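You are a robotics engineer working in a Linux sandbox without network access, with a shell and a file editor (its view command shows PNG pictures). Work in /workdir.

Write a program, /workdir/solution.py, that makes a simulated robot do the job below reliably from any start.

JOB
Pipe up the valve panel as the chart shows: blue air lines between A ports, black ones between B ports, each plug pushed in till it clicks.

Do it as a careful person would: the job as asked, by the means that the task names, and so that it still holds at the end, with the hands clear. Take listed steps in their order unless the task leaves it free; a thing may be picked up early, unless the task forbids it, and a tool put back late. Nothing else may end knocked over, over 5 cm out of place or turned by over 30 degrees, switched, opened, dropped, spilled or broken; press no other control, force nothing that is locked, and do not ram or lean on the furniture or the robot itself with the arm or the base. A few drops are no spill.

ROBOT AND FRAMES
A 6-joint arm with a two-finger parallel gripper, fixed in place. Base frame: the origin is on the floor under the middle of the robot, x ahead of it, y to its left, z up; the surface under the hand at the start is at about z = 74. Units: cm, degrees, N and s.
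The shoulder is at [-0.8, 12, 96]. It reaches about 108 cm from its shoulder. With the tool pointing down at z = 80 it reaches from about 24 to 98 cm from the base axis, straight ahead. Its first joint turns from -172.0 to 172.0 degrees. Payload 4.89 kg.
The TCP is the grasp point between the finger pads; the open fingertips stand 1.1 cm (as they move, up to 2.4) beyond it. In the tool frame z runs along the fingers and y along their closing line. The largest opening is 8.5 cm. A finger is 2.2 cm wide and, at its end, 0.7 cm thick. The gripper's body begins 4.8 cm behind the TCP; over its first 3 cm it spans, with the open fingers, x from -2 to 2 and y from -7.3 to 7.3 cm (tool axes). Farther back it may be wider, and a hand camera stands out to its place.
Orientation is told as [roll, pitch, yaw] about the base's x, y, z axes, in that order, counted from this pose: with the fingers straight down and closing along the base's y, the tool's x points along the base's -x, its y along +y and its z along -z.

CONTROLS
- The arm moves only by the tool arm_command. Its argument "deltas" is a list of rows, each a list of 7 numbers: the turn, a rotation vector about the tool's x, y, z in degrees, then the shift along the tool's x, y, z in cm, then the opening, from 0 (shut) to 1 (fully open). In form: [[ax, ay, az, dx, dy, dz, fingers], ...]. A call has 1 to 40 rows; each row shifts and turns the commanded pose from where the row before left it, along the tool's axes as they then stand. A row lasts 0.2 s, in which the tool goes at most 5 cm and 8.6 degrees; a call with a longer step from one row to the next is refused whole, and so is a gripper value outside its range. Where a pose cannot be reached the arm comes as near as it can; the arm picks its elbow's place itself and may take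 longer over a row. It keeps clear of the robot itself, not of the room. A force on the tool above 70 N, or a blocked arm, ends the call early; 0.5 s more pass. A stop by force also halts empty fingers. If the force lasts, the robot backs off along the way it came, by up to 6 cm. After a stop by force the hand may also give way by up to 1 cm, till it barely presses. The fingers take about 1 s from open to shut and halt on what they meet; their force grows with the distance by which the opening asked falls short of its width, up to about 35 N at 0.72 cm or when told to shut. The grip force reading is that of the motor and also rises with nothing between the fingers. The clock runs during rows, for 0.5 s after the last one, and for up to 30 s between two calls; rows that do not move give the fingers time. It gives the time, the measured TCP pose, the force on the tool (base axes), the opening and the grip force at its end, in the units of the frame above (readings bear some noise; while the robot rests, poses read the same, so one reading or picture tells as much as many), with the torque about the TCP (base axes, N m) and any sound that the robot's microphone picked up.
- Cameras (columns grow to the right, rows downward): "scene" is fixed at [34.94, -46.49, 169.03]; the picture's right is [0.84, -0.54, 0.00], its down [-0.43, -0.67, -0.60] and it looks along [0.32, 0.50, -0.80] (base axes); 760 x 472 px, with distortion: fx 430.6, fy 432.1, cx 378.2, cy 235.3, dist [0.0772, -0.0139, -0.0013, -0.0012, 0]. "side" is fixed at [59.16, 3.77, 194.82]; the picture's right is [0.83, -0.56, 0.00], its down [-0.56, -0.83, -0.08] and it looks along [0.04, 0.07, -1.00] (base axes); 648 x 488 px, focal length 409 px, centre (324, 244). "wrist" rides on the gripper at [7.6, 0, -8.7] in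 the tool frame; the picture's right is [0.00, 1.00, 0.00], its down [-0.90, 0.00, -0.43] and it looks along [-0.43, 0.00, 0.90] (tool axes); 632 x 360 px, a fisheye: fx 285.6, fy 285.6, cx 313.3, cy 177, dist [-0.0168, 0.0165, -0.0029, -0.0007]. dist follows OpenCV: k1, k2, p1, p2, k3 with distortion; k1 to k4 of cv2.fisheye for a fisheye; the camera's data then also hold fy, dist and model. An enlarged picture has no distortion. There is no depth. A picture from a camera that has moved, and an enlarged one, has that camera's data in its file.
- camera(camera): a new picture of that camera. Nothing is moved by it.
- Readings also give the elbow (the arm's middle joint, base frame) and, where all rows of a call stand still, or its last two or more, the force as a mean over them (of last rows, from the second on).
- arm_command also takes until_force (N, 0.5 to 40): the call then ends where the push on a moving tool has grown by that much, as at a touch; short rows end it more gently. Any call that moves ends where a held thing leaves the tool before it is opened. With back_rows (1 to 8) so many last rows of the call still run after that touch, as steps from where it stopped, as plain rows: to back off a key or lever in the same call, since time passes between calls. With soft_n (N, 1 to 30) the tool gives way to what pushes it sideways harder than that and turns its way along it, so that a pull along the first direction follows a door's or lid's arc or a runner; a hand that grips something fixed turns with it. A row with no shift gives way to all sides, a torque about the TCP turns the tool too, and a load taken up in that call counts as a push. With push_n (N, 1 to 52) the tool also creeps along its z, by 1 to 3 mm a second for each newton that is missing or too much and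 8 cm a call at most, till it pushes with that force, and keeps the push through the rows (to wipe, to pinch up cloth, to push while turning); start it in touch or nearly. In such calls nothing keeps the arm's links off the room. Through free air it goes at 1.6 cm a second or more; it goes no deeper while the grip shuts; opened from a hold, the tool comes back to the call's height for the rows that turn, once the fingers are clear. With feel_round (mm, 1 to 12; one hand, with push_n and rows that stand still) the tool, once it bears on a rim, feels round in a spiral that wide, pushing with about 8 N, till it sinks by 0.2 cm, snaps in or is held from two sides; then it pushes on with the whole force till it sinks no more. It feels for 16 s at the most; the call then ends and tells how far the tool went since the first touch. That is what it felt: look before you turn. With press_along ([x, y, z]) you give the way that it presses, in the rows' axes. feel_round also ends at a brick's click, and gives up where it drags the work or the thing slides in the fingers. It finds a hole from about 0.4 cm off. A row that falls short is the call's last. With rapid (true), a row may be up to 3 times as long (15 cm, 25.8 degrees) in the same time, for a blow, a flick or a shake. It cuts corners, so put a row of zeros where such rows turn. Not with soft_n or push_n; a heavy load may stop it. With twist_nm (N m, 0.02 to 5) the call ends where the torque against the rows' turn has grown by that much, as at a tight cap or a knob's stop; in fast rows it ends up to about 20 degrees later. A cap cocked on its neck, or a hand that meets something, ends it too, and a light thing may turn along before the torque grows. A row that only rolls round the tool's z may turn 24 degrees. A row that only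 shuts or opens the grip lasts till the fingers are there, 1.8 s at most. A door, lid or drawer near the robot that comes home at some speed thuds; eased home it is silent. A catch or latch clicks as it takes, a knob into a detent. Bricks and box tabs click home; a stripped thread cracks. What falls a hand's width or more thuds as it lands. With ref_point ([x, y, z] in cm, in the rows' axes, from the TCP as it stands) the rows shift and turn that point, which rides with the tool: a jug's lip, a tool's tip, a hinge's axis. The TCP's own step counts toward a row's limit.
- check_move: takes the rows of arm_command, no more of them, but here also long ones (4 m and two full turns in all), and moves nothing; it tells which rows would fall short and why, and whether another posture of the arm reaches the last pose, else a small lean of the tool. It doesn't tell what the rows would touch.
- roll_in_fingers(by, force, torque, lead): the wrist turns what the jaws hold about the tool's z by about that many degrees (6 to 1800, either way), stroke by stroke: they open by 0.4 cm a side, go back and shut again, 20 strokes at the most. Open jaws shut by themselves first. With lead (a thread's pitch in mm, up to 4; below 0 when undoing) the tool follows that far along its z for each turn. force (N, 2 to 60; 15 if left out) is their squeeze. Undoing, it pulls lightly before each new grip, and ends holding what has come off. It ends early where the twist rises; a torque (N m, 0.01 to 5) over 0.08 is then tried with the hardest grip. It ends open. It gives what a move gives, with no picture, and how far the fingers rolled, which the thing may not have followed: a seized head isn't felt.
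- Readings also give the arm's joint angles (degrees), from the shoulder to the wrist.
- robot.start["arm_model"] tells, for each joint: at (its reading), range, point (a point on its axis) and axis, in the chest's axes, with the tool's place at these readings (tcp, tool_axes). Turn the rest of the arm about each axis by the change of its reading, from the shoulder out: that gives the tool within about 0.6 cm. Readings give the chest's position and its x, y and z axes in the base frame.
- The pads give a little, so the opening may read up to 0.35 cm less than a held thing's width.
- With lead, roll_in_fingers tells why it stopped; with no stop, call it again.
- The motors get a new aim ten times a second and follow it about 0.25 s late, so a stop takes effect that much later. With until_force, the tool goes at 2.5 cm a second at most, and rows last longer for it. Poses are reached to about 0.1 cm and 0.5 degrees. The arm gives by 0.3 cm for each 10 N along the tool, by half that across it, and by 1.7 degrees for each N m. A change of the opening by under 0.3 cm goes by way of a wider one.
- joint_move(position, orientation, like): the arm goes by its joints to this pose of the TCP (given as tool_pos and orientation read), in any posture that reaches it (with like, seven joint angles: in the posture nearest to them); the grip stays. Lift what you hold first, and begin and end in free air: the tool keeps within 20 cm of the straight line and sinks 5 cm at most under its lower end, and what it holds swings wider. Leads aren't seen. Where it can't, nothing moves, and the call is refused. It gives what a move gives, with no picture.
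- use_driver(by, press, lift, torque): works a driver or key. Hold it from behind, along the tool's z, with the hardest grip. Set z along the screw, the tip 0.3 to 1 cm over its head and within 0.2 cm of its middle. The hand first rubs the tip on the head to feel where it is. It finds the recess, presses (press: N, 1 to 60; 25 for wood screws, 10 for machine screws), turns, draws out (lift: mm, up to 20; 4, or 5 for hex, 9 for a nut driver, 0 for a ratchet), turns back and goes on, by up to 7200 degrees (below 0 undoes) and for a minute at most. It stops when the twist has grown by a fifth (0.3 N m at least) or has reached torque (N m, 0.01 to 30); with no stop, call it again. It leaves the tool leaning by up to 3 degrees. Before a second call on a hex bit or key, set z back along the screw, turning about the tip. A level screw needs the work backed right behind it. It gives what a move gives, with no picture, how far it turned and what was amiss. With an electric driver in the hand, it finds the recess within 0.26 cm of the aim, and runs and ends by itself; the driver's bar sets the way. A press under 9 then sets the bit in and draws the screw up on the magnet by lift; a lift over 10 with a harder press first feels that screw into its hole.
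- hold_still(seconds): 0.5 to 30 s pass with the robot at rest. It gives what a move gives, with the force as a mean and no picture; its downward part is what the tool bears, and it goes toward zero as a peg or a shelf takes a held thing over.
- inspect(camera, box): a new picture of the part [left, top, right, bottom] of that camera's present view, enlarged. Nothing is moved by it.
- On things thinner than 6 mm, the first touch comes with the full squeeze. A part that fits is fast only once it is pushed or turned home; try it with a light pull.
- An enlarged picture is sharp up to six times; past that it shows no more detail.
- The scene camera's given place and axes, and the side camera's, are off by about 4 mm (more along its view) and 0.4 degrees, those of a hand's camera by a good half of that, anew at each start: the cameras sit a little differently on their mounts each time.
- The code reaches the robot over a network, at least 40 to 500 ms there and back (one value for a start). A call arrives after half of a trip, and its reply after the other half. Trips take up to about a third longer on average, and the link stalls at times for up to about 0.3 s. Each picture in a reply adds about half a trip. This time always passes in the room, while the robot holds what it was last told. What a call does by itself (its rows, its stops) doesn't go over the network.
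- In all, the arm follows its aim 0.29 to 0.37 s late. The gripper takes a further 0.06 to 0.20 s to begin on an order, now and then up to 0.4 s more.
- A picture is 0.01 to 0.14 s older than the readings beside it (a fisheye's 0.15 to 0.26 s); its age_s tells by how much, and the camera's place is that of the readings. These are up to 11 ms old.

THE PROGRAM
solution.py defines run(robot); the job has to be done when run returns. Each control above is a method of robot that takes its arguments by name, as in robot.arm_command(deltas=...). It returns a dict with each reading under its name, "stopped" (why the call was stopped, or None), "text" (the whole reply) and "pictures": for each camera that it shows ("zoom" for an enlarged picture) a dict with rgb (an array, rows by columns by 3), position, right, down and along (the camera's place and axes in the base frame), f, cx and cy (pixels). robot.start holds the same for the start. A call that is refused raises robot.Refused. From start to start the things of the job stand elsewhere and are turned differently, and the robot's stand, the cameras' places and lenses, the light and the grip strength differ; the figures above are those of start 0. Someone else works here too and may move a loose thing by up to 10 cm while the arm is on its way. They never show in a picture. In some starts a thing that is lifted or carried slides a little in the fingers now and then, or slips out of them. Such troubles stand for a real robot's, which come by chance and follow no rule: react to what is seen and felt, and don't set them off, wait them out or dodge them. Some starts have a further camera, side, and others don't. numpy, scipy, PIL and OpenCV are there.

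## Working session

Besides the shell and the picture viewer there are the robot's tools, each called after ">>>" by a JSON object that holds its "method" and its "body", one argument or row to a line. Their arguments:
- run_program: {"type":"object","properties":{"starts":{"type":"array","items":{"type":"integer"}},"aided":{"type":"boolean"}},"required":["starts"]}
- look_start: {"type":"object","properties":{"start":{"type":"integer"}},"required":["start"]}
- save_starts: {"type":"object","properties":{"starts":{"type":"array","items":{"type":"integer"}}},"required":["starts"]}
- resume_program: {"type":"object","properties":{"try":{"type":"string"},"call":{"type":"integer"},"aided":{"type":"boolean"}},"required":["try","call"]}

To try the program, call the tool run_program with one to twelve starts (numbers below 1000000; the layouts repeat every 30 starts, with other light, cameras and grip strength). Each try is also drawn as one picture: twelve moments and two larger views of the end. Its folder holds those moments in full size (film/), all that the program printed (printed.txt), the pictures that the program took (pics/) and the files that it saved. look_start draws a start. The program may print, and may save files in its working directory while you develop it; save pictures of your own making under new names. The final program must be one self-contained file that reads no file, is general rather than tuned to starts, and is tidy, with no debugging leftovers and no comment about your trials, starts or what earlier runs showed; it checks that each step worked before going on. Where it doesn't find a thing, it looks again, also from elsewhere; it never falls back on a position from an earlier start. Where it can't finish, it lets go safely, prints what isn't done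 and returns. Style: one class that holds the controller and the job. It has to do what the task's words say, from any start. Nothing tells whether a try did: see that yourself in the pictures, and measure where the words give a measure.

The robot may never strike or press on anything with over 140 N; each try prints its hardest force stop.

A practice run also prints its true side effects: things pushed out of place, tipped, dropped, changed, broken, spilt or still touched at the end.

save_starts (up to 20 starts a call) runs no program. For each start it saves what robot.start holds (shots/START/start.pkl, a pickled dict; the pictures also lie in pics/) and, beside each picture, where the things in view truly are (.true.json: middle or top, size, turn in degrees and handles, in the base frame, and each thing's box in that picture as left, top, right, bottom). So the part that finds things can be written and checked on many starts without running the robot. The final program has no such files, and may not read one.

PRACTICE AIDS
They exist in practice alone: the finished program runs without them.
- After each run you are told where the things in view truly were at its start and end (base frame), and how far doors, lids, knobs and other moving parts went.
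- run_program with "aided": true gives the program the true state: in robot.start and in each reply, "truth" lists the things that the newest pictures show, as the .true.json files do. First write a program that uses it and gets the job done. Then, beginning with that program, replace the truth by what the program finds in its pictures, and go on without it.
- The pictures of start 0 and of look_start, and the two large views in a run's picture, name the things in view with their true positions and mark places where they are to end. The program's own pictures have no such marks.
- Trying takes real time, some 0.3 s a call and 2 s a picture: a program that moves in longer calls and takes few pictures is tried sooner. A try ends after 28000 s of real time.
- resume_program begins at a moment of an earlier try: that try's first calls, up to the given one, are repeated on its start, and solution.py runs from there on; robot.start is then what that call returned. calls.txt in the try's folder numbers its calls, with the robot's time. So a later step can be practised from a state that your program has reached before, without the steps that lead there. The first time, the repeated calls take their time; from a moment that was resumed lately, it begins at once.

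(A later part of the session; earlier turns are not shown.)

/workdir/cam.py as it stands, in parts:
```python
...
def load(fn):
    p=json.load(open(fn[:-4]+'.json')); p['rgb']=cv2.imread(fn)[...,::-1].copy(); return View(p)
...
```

View /workdir/tmp/m.png

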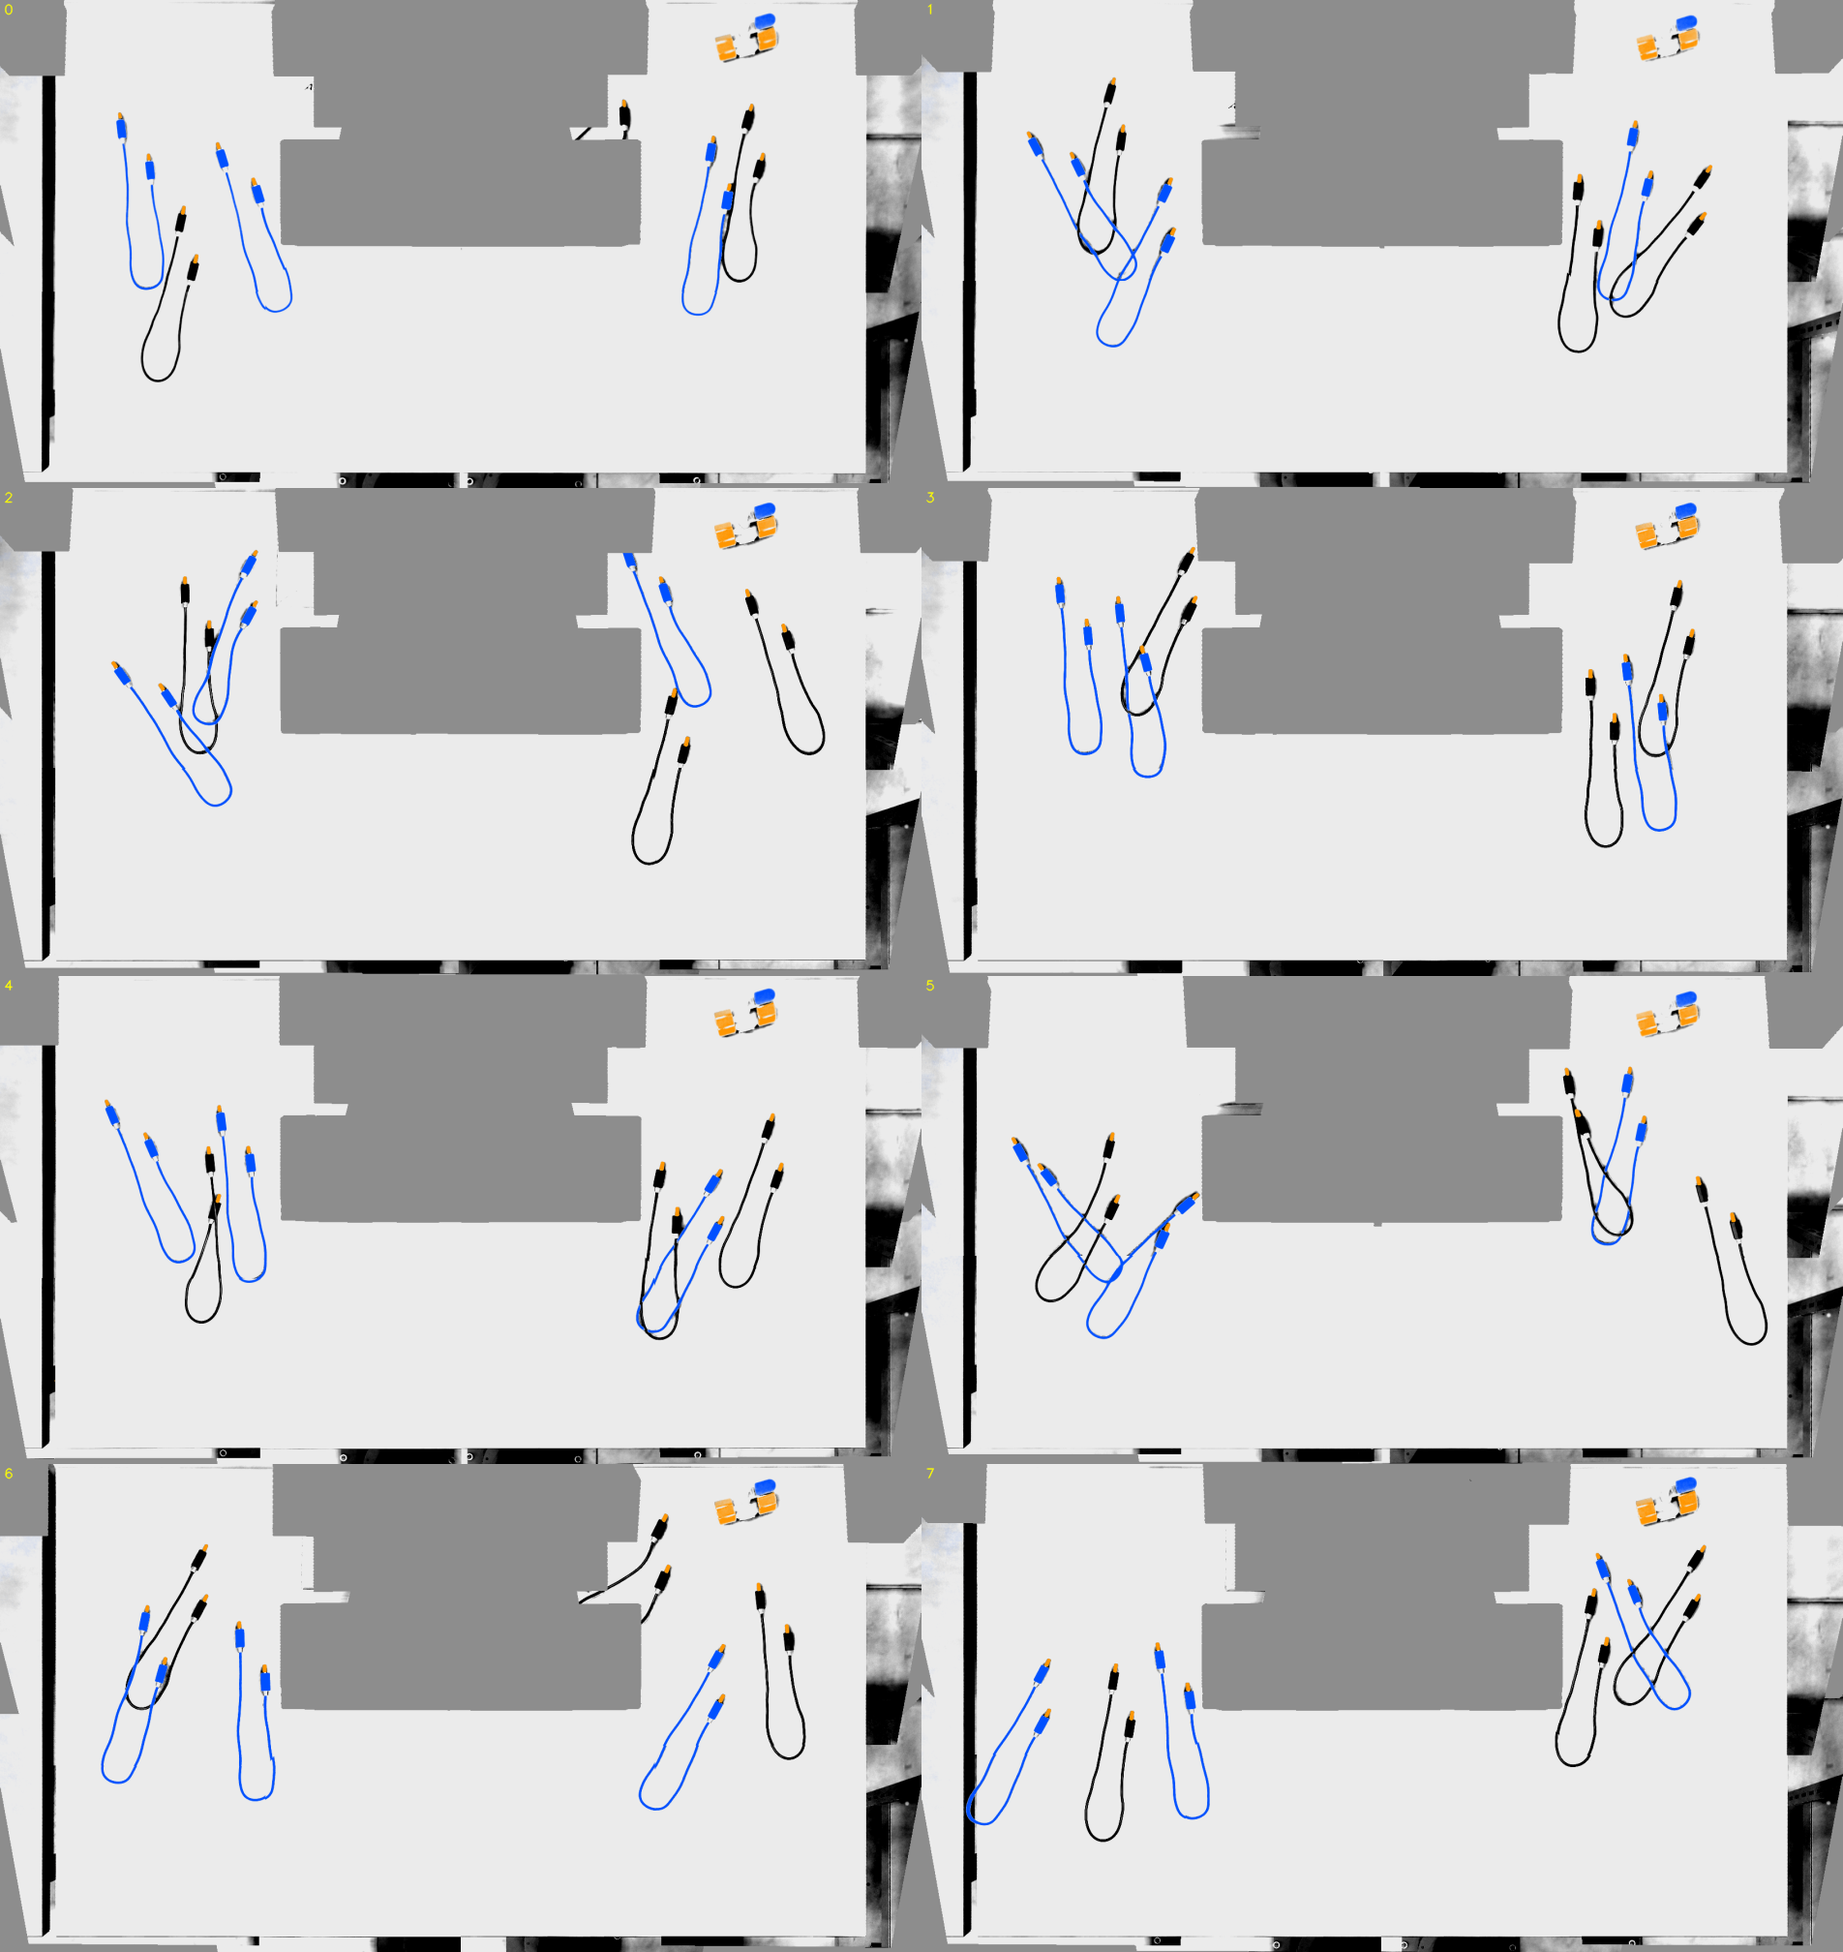

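View /workdir/start0/pics/000_scene.png

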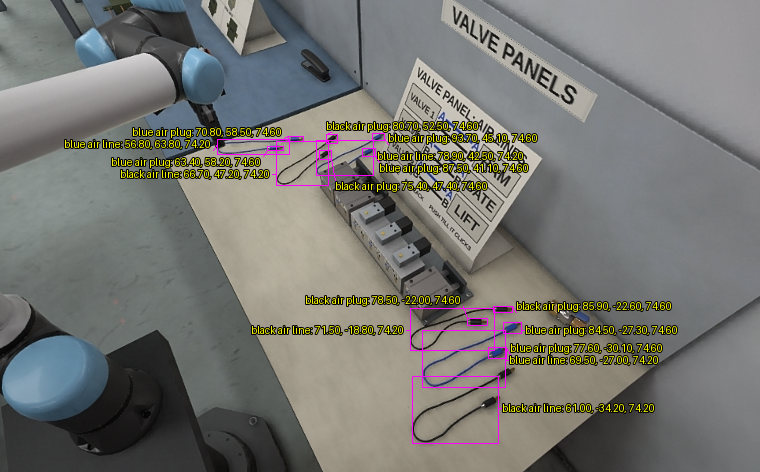

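```bash
cd /workdir && ls runs/007_start0 runs/007_start0/pics runs/006_start0/pics runs/005_start0/pics | head -120; cat runs/007_start0/calls.txt | cut -c1-150 | head -80; cat montage.py
```

```text
runs/005_start0/pics:
000_scene.json
000_scene.png
000_side.json
000_side.png
000_wrist.json
000_wrist.png
007_zoom.json
007_zoom.png
013_zoom.json
013_zoom.png
015_zoom.json
015_zoom.png
017_zoom.json
017_zoom.png
018_zoom.json
018_zoom.png
021_zoom.json
021_zoom.png
023_zoom.json
023_zoom.png
024_wrist.json
024_wrist.png
030_zoom.json
030_zoom.png
031_zoom.json
031_zoom.png
032_zoom.json
032_zoom.png
033_zoom.json
033_zoom.png

runs/006_start0/pics:
034_zoom.json
034_zoom.png
065_zoom.json
065_zoom.png
068_zoom.json
068_zoom.png
073_zoom.json
073_zoom.png
078_zoom.json
078_zoom.png
083_zoom.json
083_zoom.png
087_zoom.json
087_zoom.png
093_zoom.json
093_zoom.png

runs/007_start0:
calls.txt
film
film.png
out.pkl
pics
printed.txt
solution.py

runs/007_start0/pics:
000_scene.json
000_scene.png
000_side.json
000_side.png
000_wrist.json
000_wrist.png
006_zoom.json
006_zoom.png
010_zoom.json
010_zoom.png
013_zoom.json
013_zoom.png
020_zoom.json
020_zoom.png
047_zoom.json
047_zoom.png
051_zoom.json
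051_zoom.png
053_zoom.json
053_zoom.png
061_zoom.json
061_zoom.png
068_zoom.json
068_zoom.png
073_zoom.json
073_zoom.png
077_zoom.json
077_zoom.png
079_zoom.json
079_zoom.png
082_wrist.json
082_wrist.png
083_zoom.json
083_zoom.png
1 2.5 s arm_command
2 4.0 s arm_command
3 5.1 s arm_command
4 6.8 s arm_command
5 7.1 s inspect
6 8.8 s arm_command
7 12.1 s arm_command
8 12.3 s inspect
9 18.0 s arm_command
10 18.3 s inspect
11 21.8 s arm_command
12 23.1 s arm_command
13 24.2 s arm_command
14 25.3 s arm_command
15 26.5 s arm_command
16 26.7 s inspect
17 28.6 s arm_command
18 30.3 s arm_command
19 32.0 s arm_command
20 33.8 s arm_command
21 35.5 s arm_command
22 37.2 s arm_command
23 39.0 s arm_command
24 40.7 s arm_command
25 42.4 s arm_command
26 44.2 s arm_command
27 45.9 s arm_command
28 47.6 s arm_command
29 49.3 s arm_command
30 51.1 s arm_command
31 52.8 s arm_command
32 54.5 s arm_command
33 56.3 s arm_command
34 58.0 s arm_command
35 59.8 s arm_command
36 60.9 s arm_command
37 61.2 s inspect
38 63.3 s arm_command
39 64.6 s arm_command
40 64.9 s inspect
41 68.0 s arm_command
42 68.2 s inspect
43 72.8 s arm_command
44 74.6 s arm_command
45 75.7 s arm_command
46 76.8 s arm_command
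47 79.5 s arm_command
48 79.8 s inspect
49 81.4 s arm_command
50 84.2 s arm_command
51 85.5 s arm_command
52 86.6 s arm_command
53 87.7 s arm_command
54 88.0 s inspect
55 92.7 s arm_command
56 93.9 s hold_still
57 95.1 s arm_command
58 95.3 s inspect
59 97.4 s arm_command
60 98.7 s arm_command
61 99.0 s inspect
62 102.8 s arm_command
63 103.1 s inspect
64 105.5 s arm_command
65 105.8 s camera
66 106.2 s inspect
import sys, cv2, numpy as np
def montage(files, out, cols, scale=1.0, labels=None):
    ims=[]
    for i,f in enumerate(files):
        im=cv2.imread(f) if isinstance(f,str) else f
        im=cv2.resize(im,None,fx=scale,fy=scale,interpolation=cv2.INTER_AREA if scale<1 else cv2.INTER_CUBIC)
        lab=labels[i] if labels else (f[-28:] if isinstance(f,str) else str(i))
        cv2.putText(im,lab,(4,14),cv2.FONT_HERSHEY_SIMPLEX,0.45,(0,255,255),1,cv2.LINE_AA)
        ims.append(im)
    h=max(i.shape[0] for i in ims); w=max(i.shape[1] for i in ims)
    rows=(len(ims)+cols-1)//cols
    M=np.zeros((rows*h,cols*w,3),np.uint8)
    for k,im in enumerate(ims):
        M[(k//cols)*h:(k//cols)*h+im.shape[0],(k%cols)*w:(k%cols)*w+im.shape[1]]=im
    cv2.imwrite(out,M)
if __name__=='__main__':
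    montage(sys.argv[4:],sys.argv[1],int(sys.argv[2]),float(sys.argv[3]))
```

```bash
cd /workdir && python3 montage.py tmp/m1.png 4 0.62 runs/007_start0/pics/*_zoom.png && cat runs/007_start0/solution.py | tail -70
```

```text
class Arm:
    def __init__(s,robot):
        s.r=robot; s.last=robot.start
        s.p=np.array(robot.start['tool_pos'],float); s.R=rot_of(robot.start['orientation']); s.g=1.0
    def rows(s,p,R,step=4.5,ang=8.0,g=None):
        g=s.g if g is None else g
        rv=Rot.from_matrix(s.R.T@R).as_rotvec()
        n=max(1,int(np.ceil(max(np.linalg.norm(p-s.p)/step,np.degrees(np.linalg.norm(rv))/ang))))
        out=[];Rc=s.R.copy()
        for i in range(n):
            d=Rc.T@((p-s.p)/n)
            out.append([*np.degrees(rv/n),*d,g]); Rc=Rc@Rot.from_rotvec(rv/n).as_matrix()
        return [[float(x) for x in r] for r in out]
    def go(s,p,R=None,step=4.5,ang=8.0,g=None,**kw):
        p=np.array(p,float); R=s.R if R is None else R
        rows=s.rows(p,R,step,ang,g)
        if g is not None: s.g=g
        for i in range(0,len(rows),40):
            s.last=s.r.arm_command(deltas=rows[i:i+40],**kw)
        s.p=p; s.R=R
        if s.last['stopped']:
            s.p=np.array(s.last['tool_pos'],float); s.R=rot_of(s.last['orientation'])
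        return s.last
def run(robot):
    a=Arm(robot)
    out=[]
    def shot(box=None,cam='wrist'):
        r=robot.camera(camera=cam) if box is None else robot.inspect(camera=cam,box=box)
        out.append((a.last,r)); return r
    def P(n):
        l=a.last
        print(n,l['time'],l['tool_pos'],l['orientation'],'F',l.get('mean force',l['force']),l['torque'],l['gripper_width'],l['stopped'],[x for x in l['text'].split('\n') if not any(x.startswith(k) for k in ('time','tool_pos','orient','force','mean','torque','gripper','grasp','joint','elbow','chest'))], [(k,l[k]) for k in l if 'sound' in k or 'hear' in k])
    def fine(p,R=None,g=None):
        p=np.array(p,float); a.go(p,R,g=g)
        for i in range(2):
            e=p-np.array(a.last['tool_pos'])
            if np.abs(e).max()<0.06: break
            a.go(a.p+0.6*e)
    top=lambda: shot([170,60,480,420],'side')
    def pick(c,h):
        R=rot_of([0,0,h]); c=np.array([c[0],c[1],0])-0.7*np.array([np.cos(np.radians(h)),np.sin(np.radians(h)),0])
        a.go(c+[0,0,88],R,g=0.35); fine(c+[0,0,76.5]); a.go(a.p,g=0); P('shut'); shot([250,150,380,290]); a.go(c+[0,0,86])
    def insert(y,steps):
        a.go([60,y,86],rot_of([0,0,0]),step=2); a.go([62,y,79.55]); fine([64.2,y,79.55]); P('pre'); shot([250,150,380,290])
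        if steps:
            for i in range(14):
                a.p=a.p+[0.2,0,0]; a.last=robot.arm_command(deltas=[[0,0,0,-.2,0,0,0]]+[[0]*7]*3); P('in')
                if a.last['force'][0]<-28: break
            for i in range(7):
                a.p=a.p-[0.25,0,0]; a.last=robot.arm_command(deltas=[[0,0,0,.25,0,0,0]]+[[0]*7]*3); P('out')
                if a.last['force'][0]>6: break
            a.go(a.p+[0.2,0,0])
        else:
            a.go(a.p+[3,0,0],step=0.15,until_force=24); P('push')
            a.last=robot.hold_still(seconds=0.5);P('hold')
            a.go(a.p-[0.3,0,0]);P('back')
        shot([250,150,380,290])
        a.go(a.p,g=0.3); P('open'); a.go(a.p+[-0.3,0,7]); P('up'); shot([200,120,430,330])
    pick([63.4,58.2],-26)
    a.go([45,45,86],rot_of([0,0,-90]),step=2); top()
    a.go([45,0,86],step=2); top()
    insert(15.36,True)
    a.go([50,-20,105]); r=top()
    for t in r['truth']['things'] if isinstance(r['truth'],dict) else r['truth']:
        if t['name']=='blue air plug' and t['centre'][0]<60:
            print(t); pick(t['centre'],t['yaw']+90); break
    insert(32.87,False)
    a.go([50,-20,105]); r=top()
    a.go([48,10,100],rot_of([0,-10,0]),g=1); shot(); shot([100,0,530,300])
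    pickle.dump(out,open('out.pkl','wb'))
```

View /workdir/tmp/m1.png

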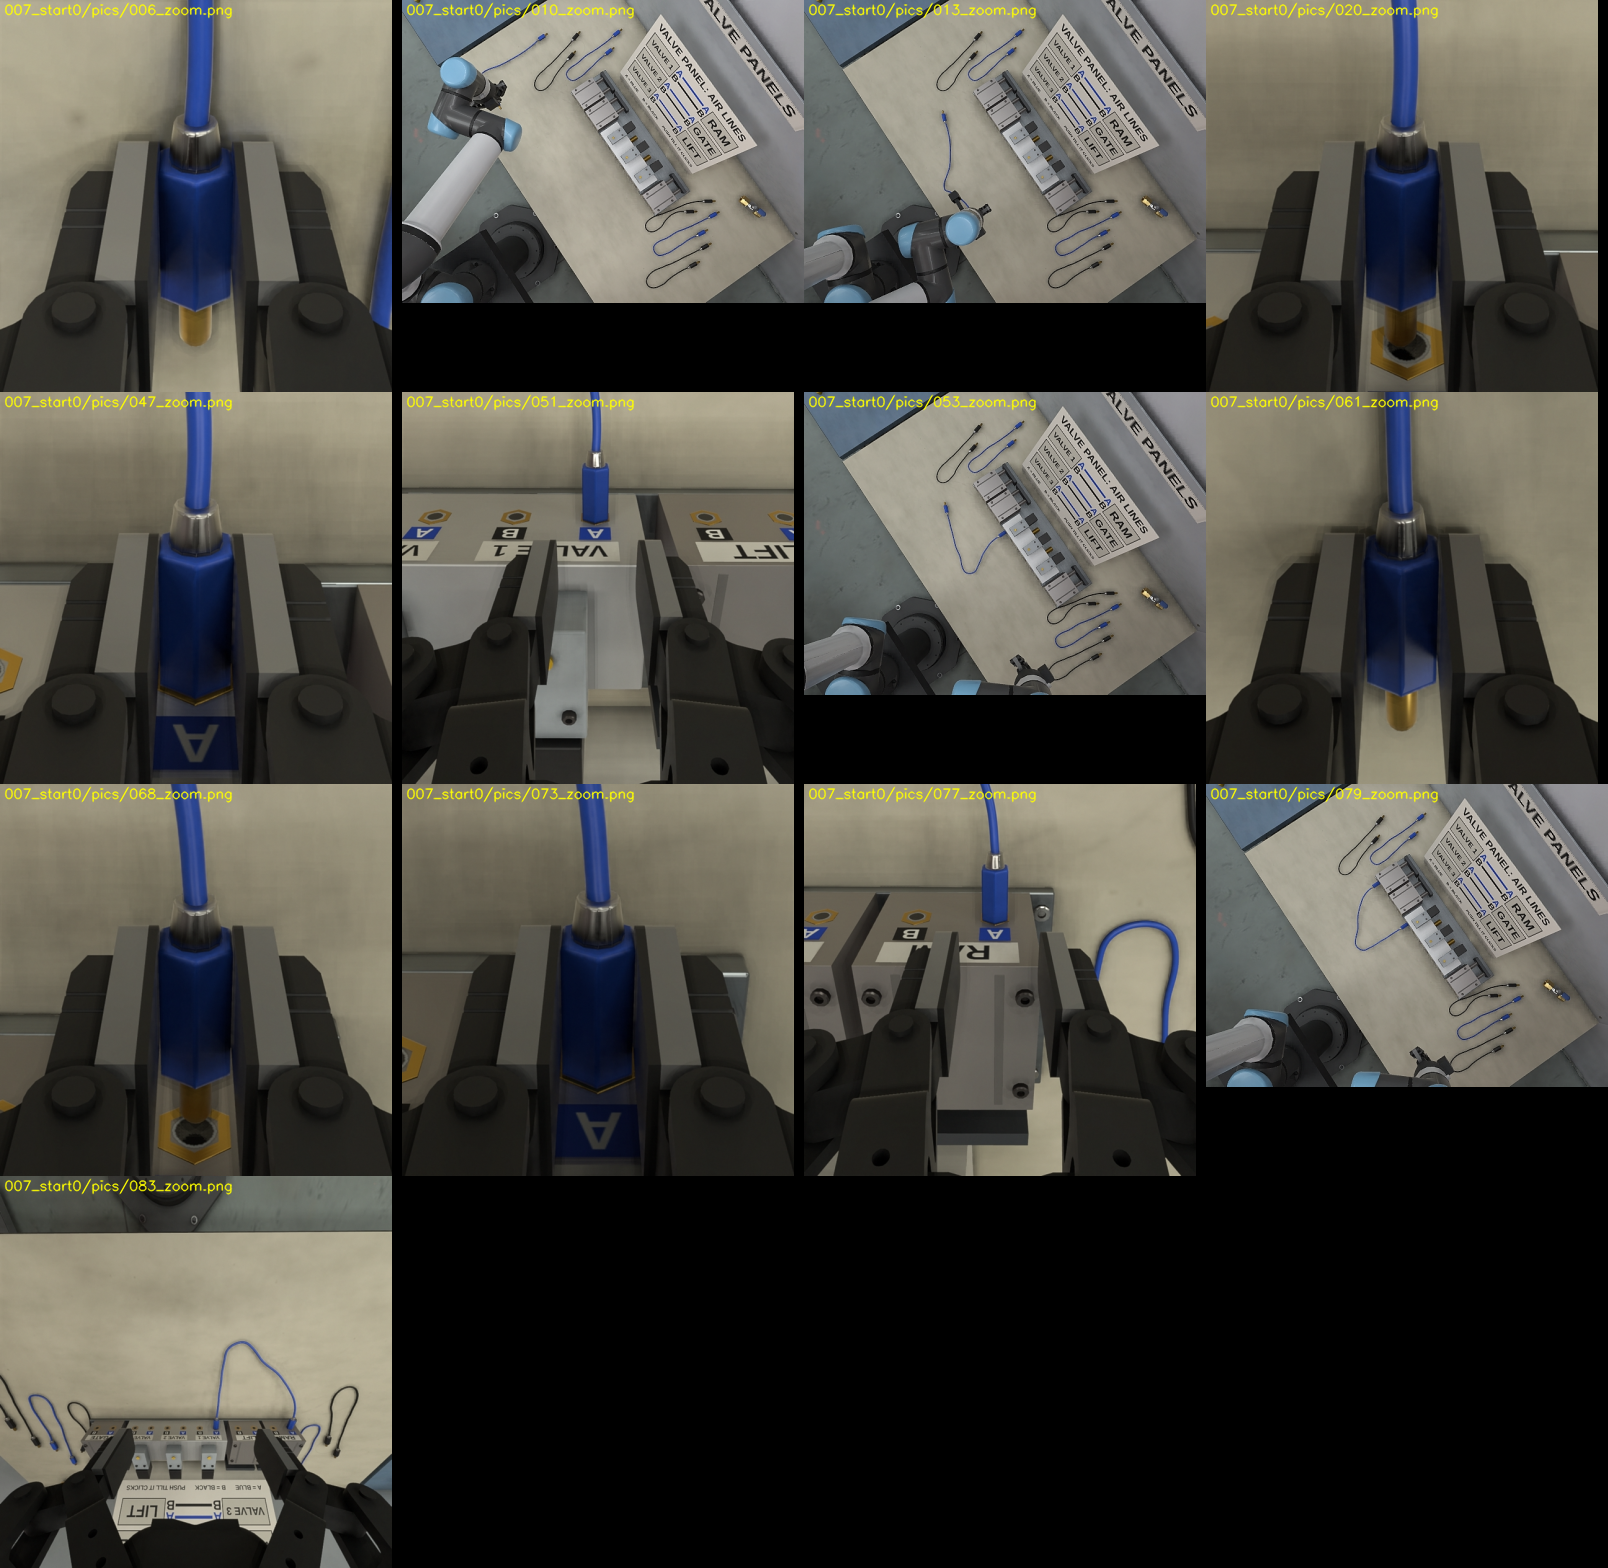

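```bash
cd /workdir && cut -c1-200 runs/007_start0/printed.txt | head -60; python3 -c "
import json;d=json.load(open('shots/0/pics/'+sorted(__import__('os').listdir('shots/0/pics'))[2]));print(str(d)[:1500])"; ls shots/0/pics
```

```text
shut 6.8 [62.77, 58.53, 76.46] [0.0, 0.2, -26.1] F [0.07, 0.13, 0.05] [-0.05, 0.0, -0.02] 1.39 None [] []
pre 26.5 [64.25, 15.28, 79.48] [-0.1, 0.0, 0.0] F [0.0, 0.7, -0.7] [0.0, 0.02, -0.02] 1.39 None [] []
in 28.6 [64.34, 15.34, 79.42] [-0.1, 0.0, 0.0] F [0.07, 0.15, -0.07] [-0.01, -0.01, 0.03] 1.39 None [] []
in 30.3 [64.56, 15.29, 79.4] [-0.1, 0.0, 0.0] F [0.03, 0.09, -0.34] [-0.03, -0.01, -0.03] 1.39 None [] []
in 32.0 [64.68, 15.39, 79.42] [0.0, 0.0, 0.1] F [-0.97, 1.56, 0.24] [0.05, 0.01, 0.04] 1.39 None [] []
in 33.8 [64.9, 15.41, 79.43] [-0.1, 0.1, 0.0] F [-4.05, 0.93, 0.94] [0.03, 0.07, 0.06] 1.39 None [] []
in 35.5 [65.12, 15.41, 79.44] [-0.1, 0.1, 0.0] F [-3.19, 0.27, 1.04] [-0.03, -0.01, 0.02] 1.39 None [] []
in 37.2 [65.19, 15.41, 79.45] [-0.1, 0.1, 0.0] F [-5.13, 1.02, 1.62] [0.03, 0.0, 0.04] 1.39 None [] []
in 39.0 [65.3, 15.4, 79.44] [-0.1, 0.3, 0.0] F [-8.48, 0.29, 2.61] [0.01, 0.07, -0.01] 1.39 None [] []
in 40.7 [65.38, 15.41, 79.44] [-0.1, 0.3, 0.0] F [-11.02, -0.22, 5.02] [-0.01, 0.04, 0.02] 1.39 None [] []
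in 42.4 [65.65, 15.4, 79.45] [-0.1, 0.2, 0.1] F [-9.3, 1.37, 3.97] [0.05, 0.06, 0.0] 1.39 None [] []
in 44.2 [65.83, 15.39, 79.42] [0.0, 0.3, 0.1] F [-9.13, 1.49, 2.06] [0.02, 0.1, 0.02] 1.39 None ['heard: snap'] [('heard', 'snap')]
in 45.9 [65.84, 15.4, 79.43] [-0.2, 0.6, 0.0] F [-15.69, -0.57, 3.58] [0.0, 0.19, 0.0] 1.39 None [] []
in 47.6 [65.87, 15.4, 79.42] [-0.2, 0.9, 0.0] F [-22.31, -0.55, 6.92] [0.0, 0.23, -0.02] 1.39 None [] []
in 49.3 [65.89, 15.4, 79.43] [-0.2, 1.2, 0.0] F [-25.22, -1.52, 5.65] [-0.03, 0.38, -0.02] 1.39 None [] []
in 51.1 [66.04, 15.41, 79.38] [-0.1, 1.5, 0.0] F [-27.09, 0.56, 5.36] [0.04, 0.48, 0.01] 1.39 None [] []
out 52.8 [66.03, 15.42, 79.37] [-0.2, 1.3, 0.0] F [-21.38, -0.43, 2.5] [-0.01, 0.41, -0.05] 1.39 None [] []
out 54.5 [66.02, 15.41, 79.36] [-0.1, 0.9, 0.0] F [-12.96, 1.22, 0.44] [0.02, 0.33, 0.04] 1.39 None [] []
out 56.3 [66.0, 15.41, 79.34] [-0.1, 0.5, 0.0] F [-6.45, 1.24, -0.99] [0.0, 0.21, 0.05] 1.39 None [] []
out 58.0 [65.98, 15.41, 79.34] [-0.2, 0.1, -0.1] F [1.82, -1.23, -3.88] [-0.02, 0.09, -0.04] 1.39 None [] []
out 59.8 [65.95, 15.41, 79.33] [-0.2, -0.3, -0.1] F [8.65, -1.53, -4.85] [-0.03, -0.01, -0.03] 1.39 None [] []
open 63.3 [65.96, 15.41, 79.34] [-0.1, 0.0, -0.1] F [-0.12, -0.1, -0.16] [0.03, 0.0, -0.02] 2.49 None [] []
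up 64.6 [65.78, 15.47, 86.43] [-0.1, -0.1, 0.0] F [-0.1, 0.7, 0.3] [-0.02, -0.02, -0.02] 2.49 None [] []
{'name': 'blue air plug', 'centre': [55.0, 34.6, 74.6], 'size': [1.4, 1.2, 4.6], 'yaw': -21.0, 'tilt': 90, 'foot_top_z': [74.0, 75.2]}
shut 79.5 [54.69, 33.97, 76.6] [0.0, -0.2, 69.2] F [0.09, 0.09, -0.06] [0.02, -0.01, 0.0] 1.37 None [] []
pre 87.7 [64.18, 32.86, 79.55] [0.0, -0.1, 0.3] F [-0.4, 0.1, 0.0] [0.03, 0.02, 0.0] 1.37 None [] []
push 92.7 [65.93, 32.89, 79.52] [0.0, 0.7, 0.2] F [-0.9, 0.8, -1.1] [0.02, 0.1, 0.0] 1.37 stopped in row 19: the force on the tool changed by as much as was asked; the commanded pose now lies on the r
hold 93.9 [65.9, 32.89, 79.5] [0.2, 0.2, 0.3] F [-0.34, 0.25, -0.58] [-0.01, 0.06, 0.0] 1.37 None [] []
back 95.1 [65.88, 32.89, 79.49] [0.2, -0.2, 0.2] F [6.1, 1.3, -1.8] [-0.04, -0.03, 0.0] 1.37 None [] []
open 97.4 [65.88, 32.89, 79.49] [0.2, -0.2, 0.2] F [-0.05, -0.22, -0.04] [-0.02, -0.01, -0.03] 2.53 None [] []
up 98.7 [65.31, 33.05, 86.43] [0.2, -0.3, 0.2] F [-0.3, -0.3, 0.3] [0.04, -0.01, -0.01] 2.53 None [] []
{'time_s': 0.0, 'things': [{'name': 'blue air line', 'centre': [56.8, 63.8, 74.2], 'corners': [[49.5, 68.8, 74.2], [48.3, 65.7, 74.2], [68.8, 59.5, 74.6], [68.8, 59.5, 74.6]], 'top_z': 74.6, 'box': [217, 139, 289, 154]}, {'name': 'blue air plug', 'centre': [70.8, 58.5, 74.6], 'size': [1.4, 1.2, 4.6], 'yaw': -116.0, 'tilt': 90, 'foot_top_z': [74.0, 75.2], 'box': [288, 136, 303, 141]}, {'name': 'blue air plug', 'centre': [63.4, 58.2, 74.6], 'size': [1.4, 1.2, 4.6], 'yaw': -116.0, 'tilt': 90, 'foot_top_z': [74.0, 75.2], 'box': [267, 146, 283, 150]}, {'name': 'black air line', 'centre': [66.7, 47.2, 74.2], 'corners': [[78.6, 51.9, 74.6], [58.5, 46.1, 74.2], [59.1, 43.1, 74.2], [78.6, 51.9, 74.6]], 'top_z': 74.6, 'box': [276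, 141, 328, 185]}, {'name': 'black air plug', 'centre': [80.7, 52.5, 74.6], 'size': [1.4, 1.2, 4.6], 'yaw': -75.0, 'tilt': 90, 'foot_top_z': [74.0, 75.2], 'box': [326, 134, 337, 143]}, {'name': 'black air plug', 'centre': [75.4, 47.4, 74.6], 'size': [1.4, 1.2, 4.6], 'yaw': -75.0, 'tilt': 90, 'foot_top_z': [74.0, 75.2], 'box': [319, 150, 331, 159]}, {'name': 'blue air line', 'centre': [78.9, 42.5, 74.2], 'corners': [[91.5, 44.9, 74.6], [70.1, 43.0, 74.2], [70.7, 39.7, 74.2], [91.5, 44.9, 74.6]], 'top_z': 74.6, 'box': [316, 140, 373, 175]}, {'name': 'blue air plug', 'centre': [93.7, 45.1, 74.6], 'size': [1.4, 1.2, 4.6], 'yaw': -85.0, 'tilt': 90, 'foot_top_z': [74.0, 75.2], 'box': [372, 133, 384, 140]}, {'name': 'blue air plug', 'centre': [87.5, 41.1, 74.6], 'size
000_scene.json
000_scene.png
000_scene.true.json
000_side.json
000_side.png
000_side.true.json
000_wrist.json
000_wrist.png
000_wrist.true.json
```

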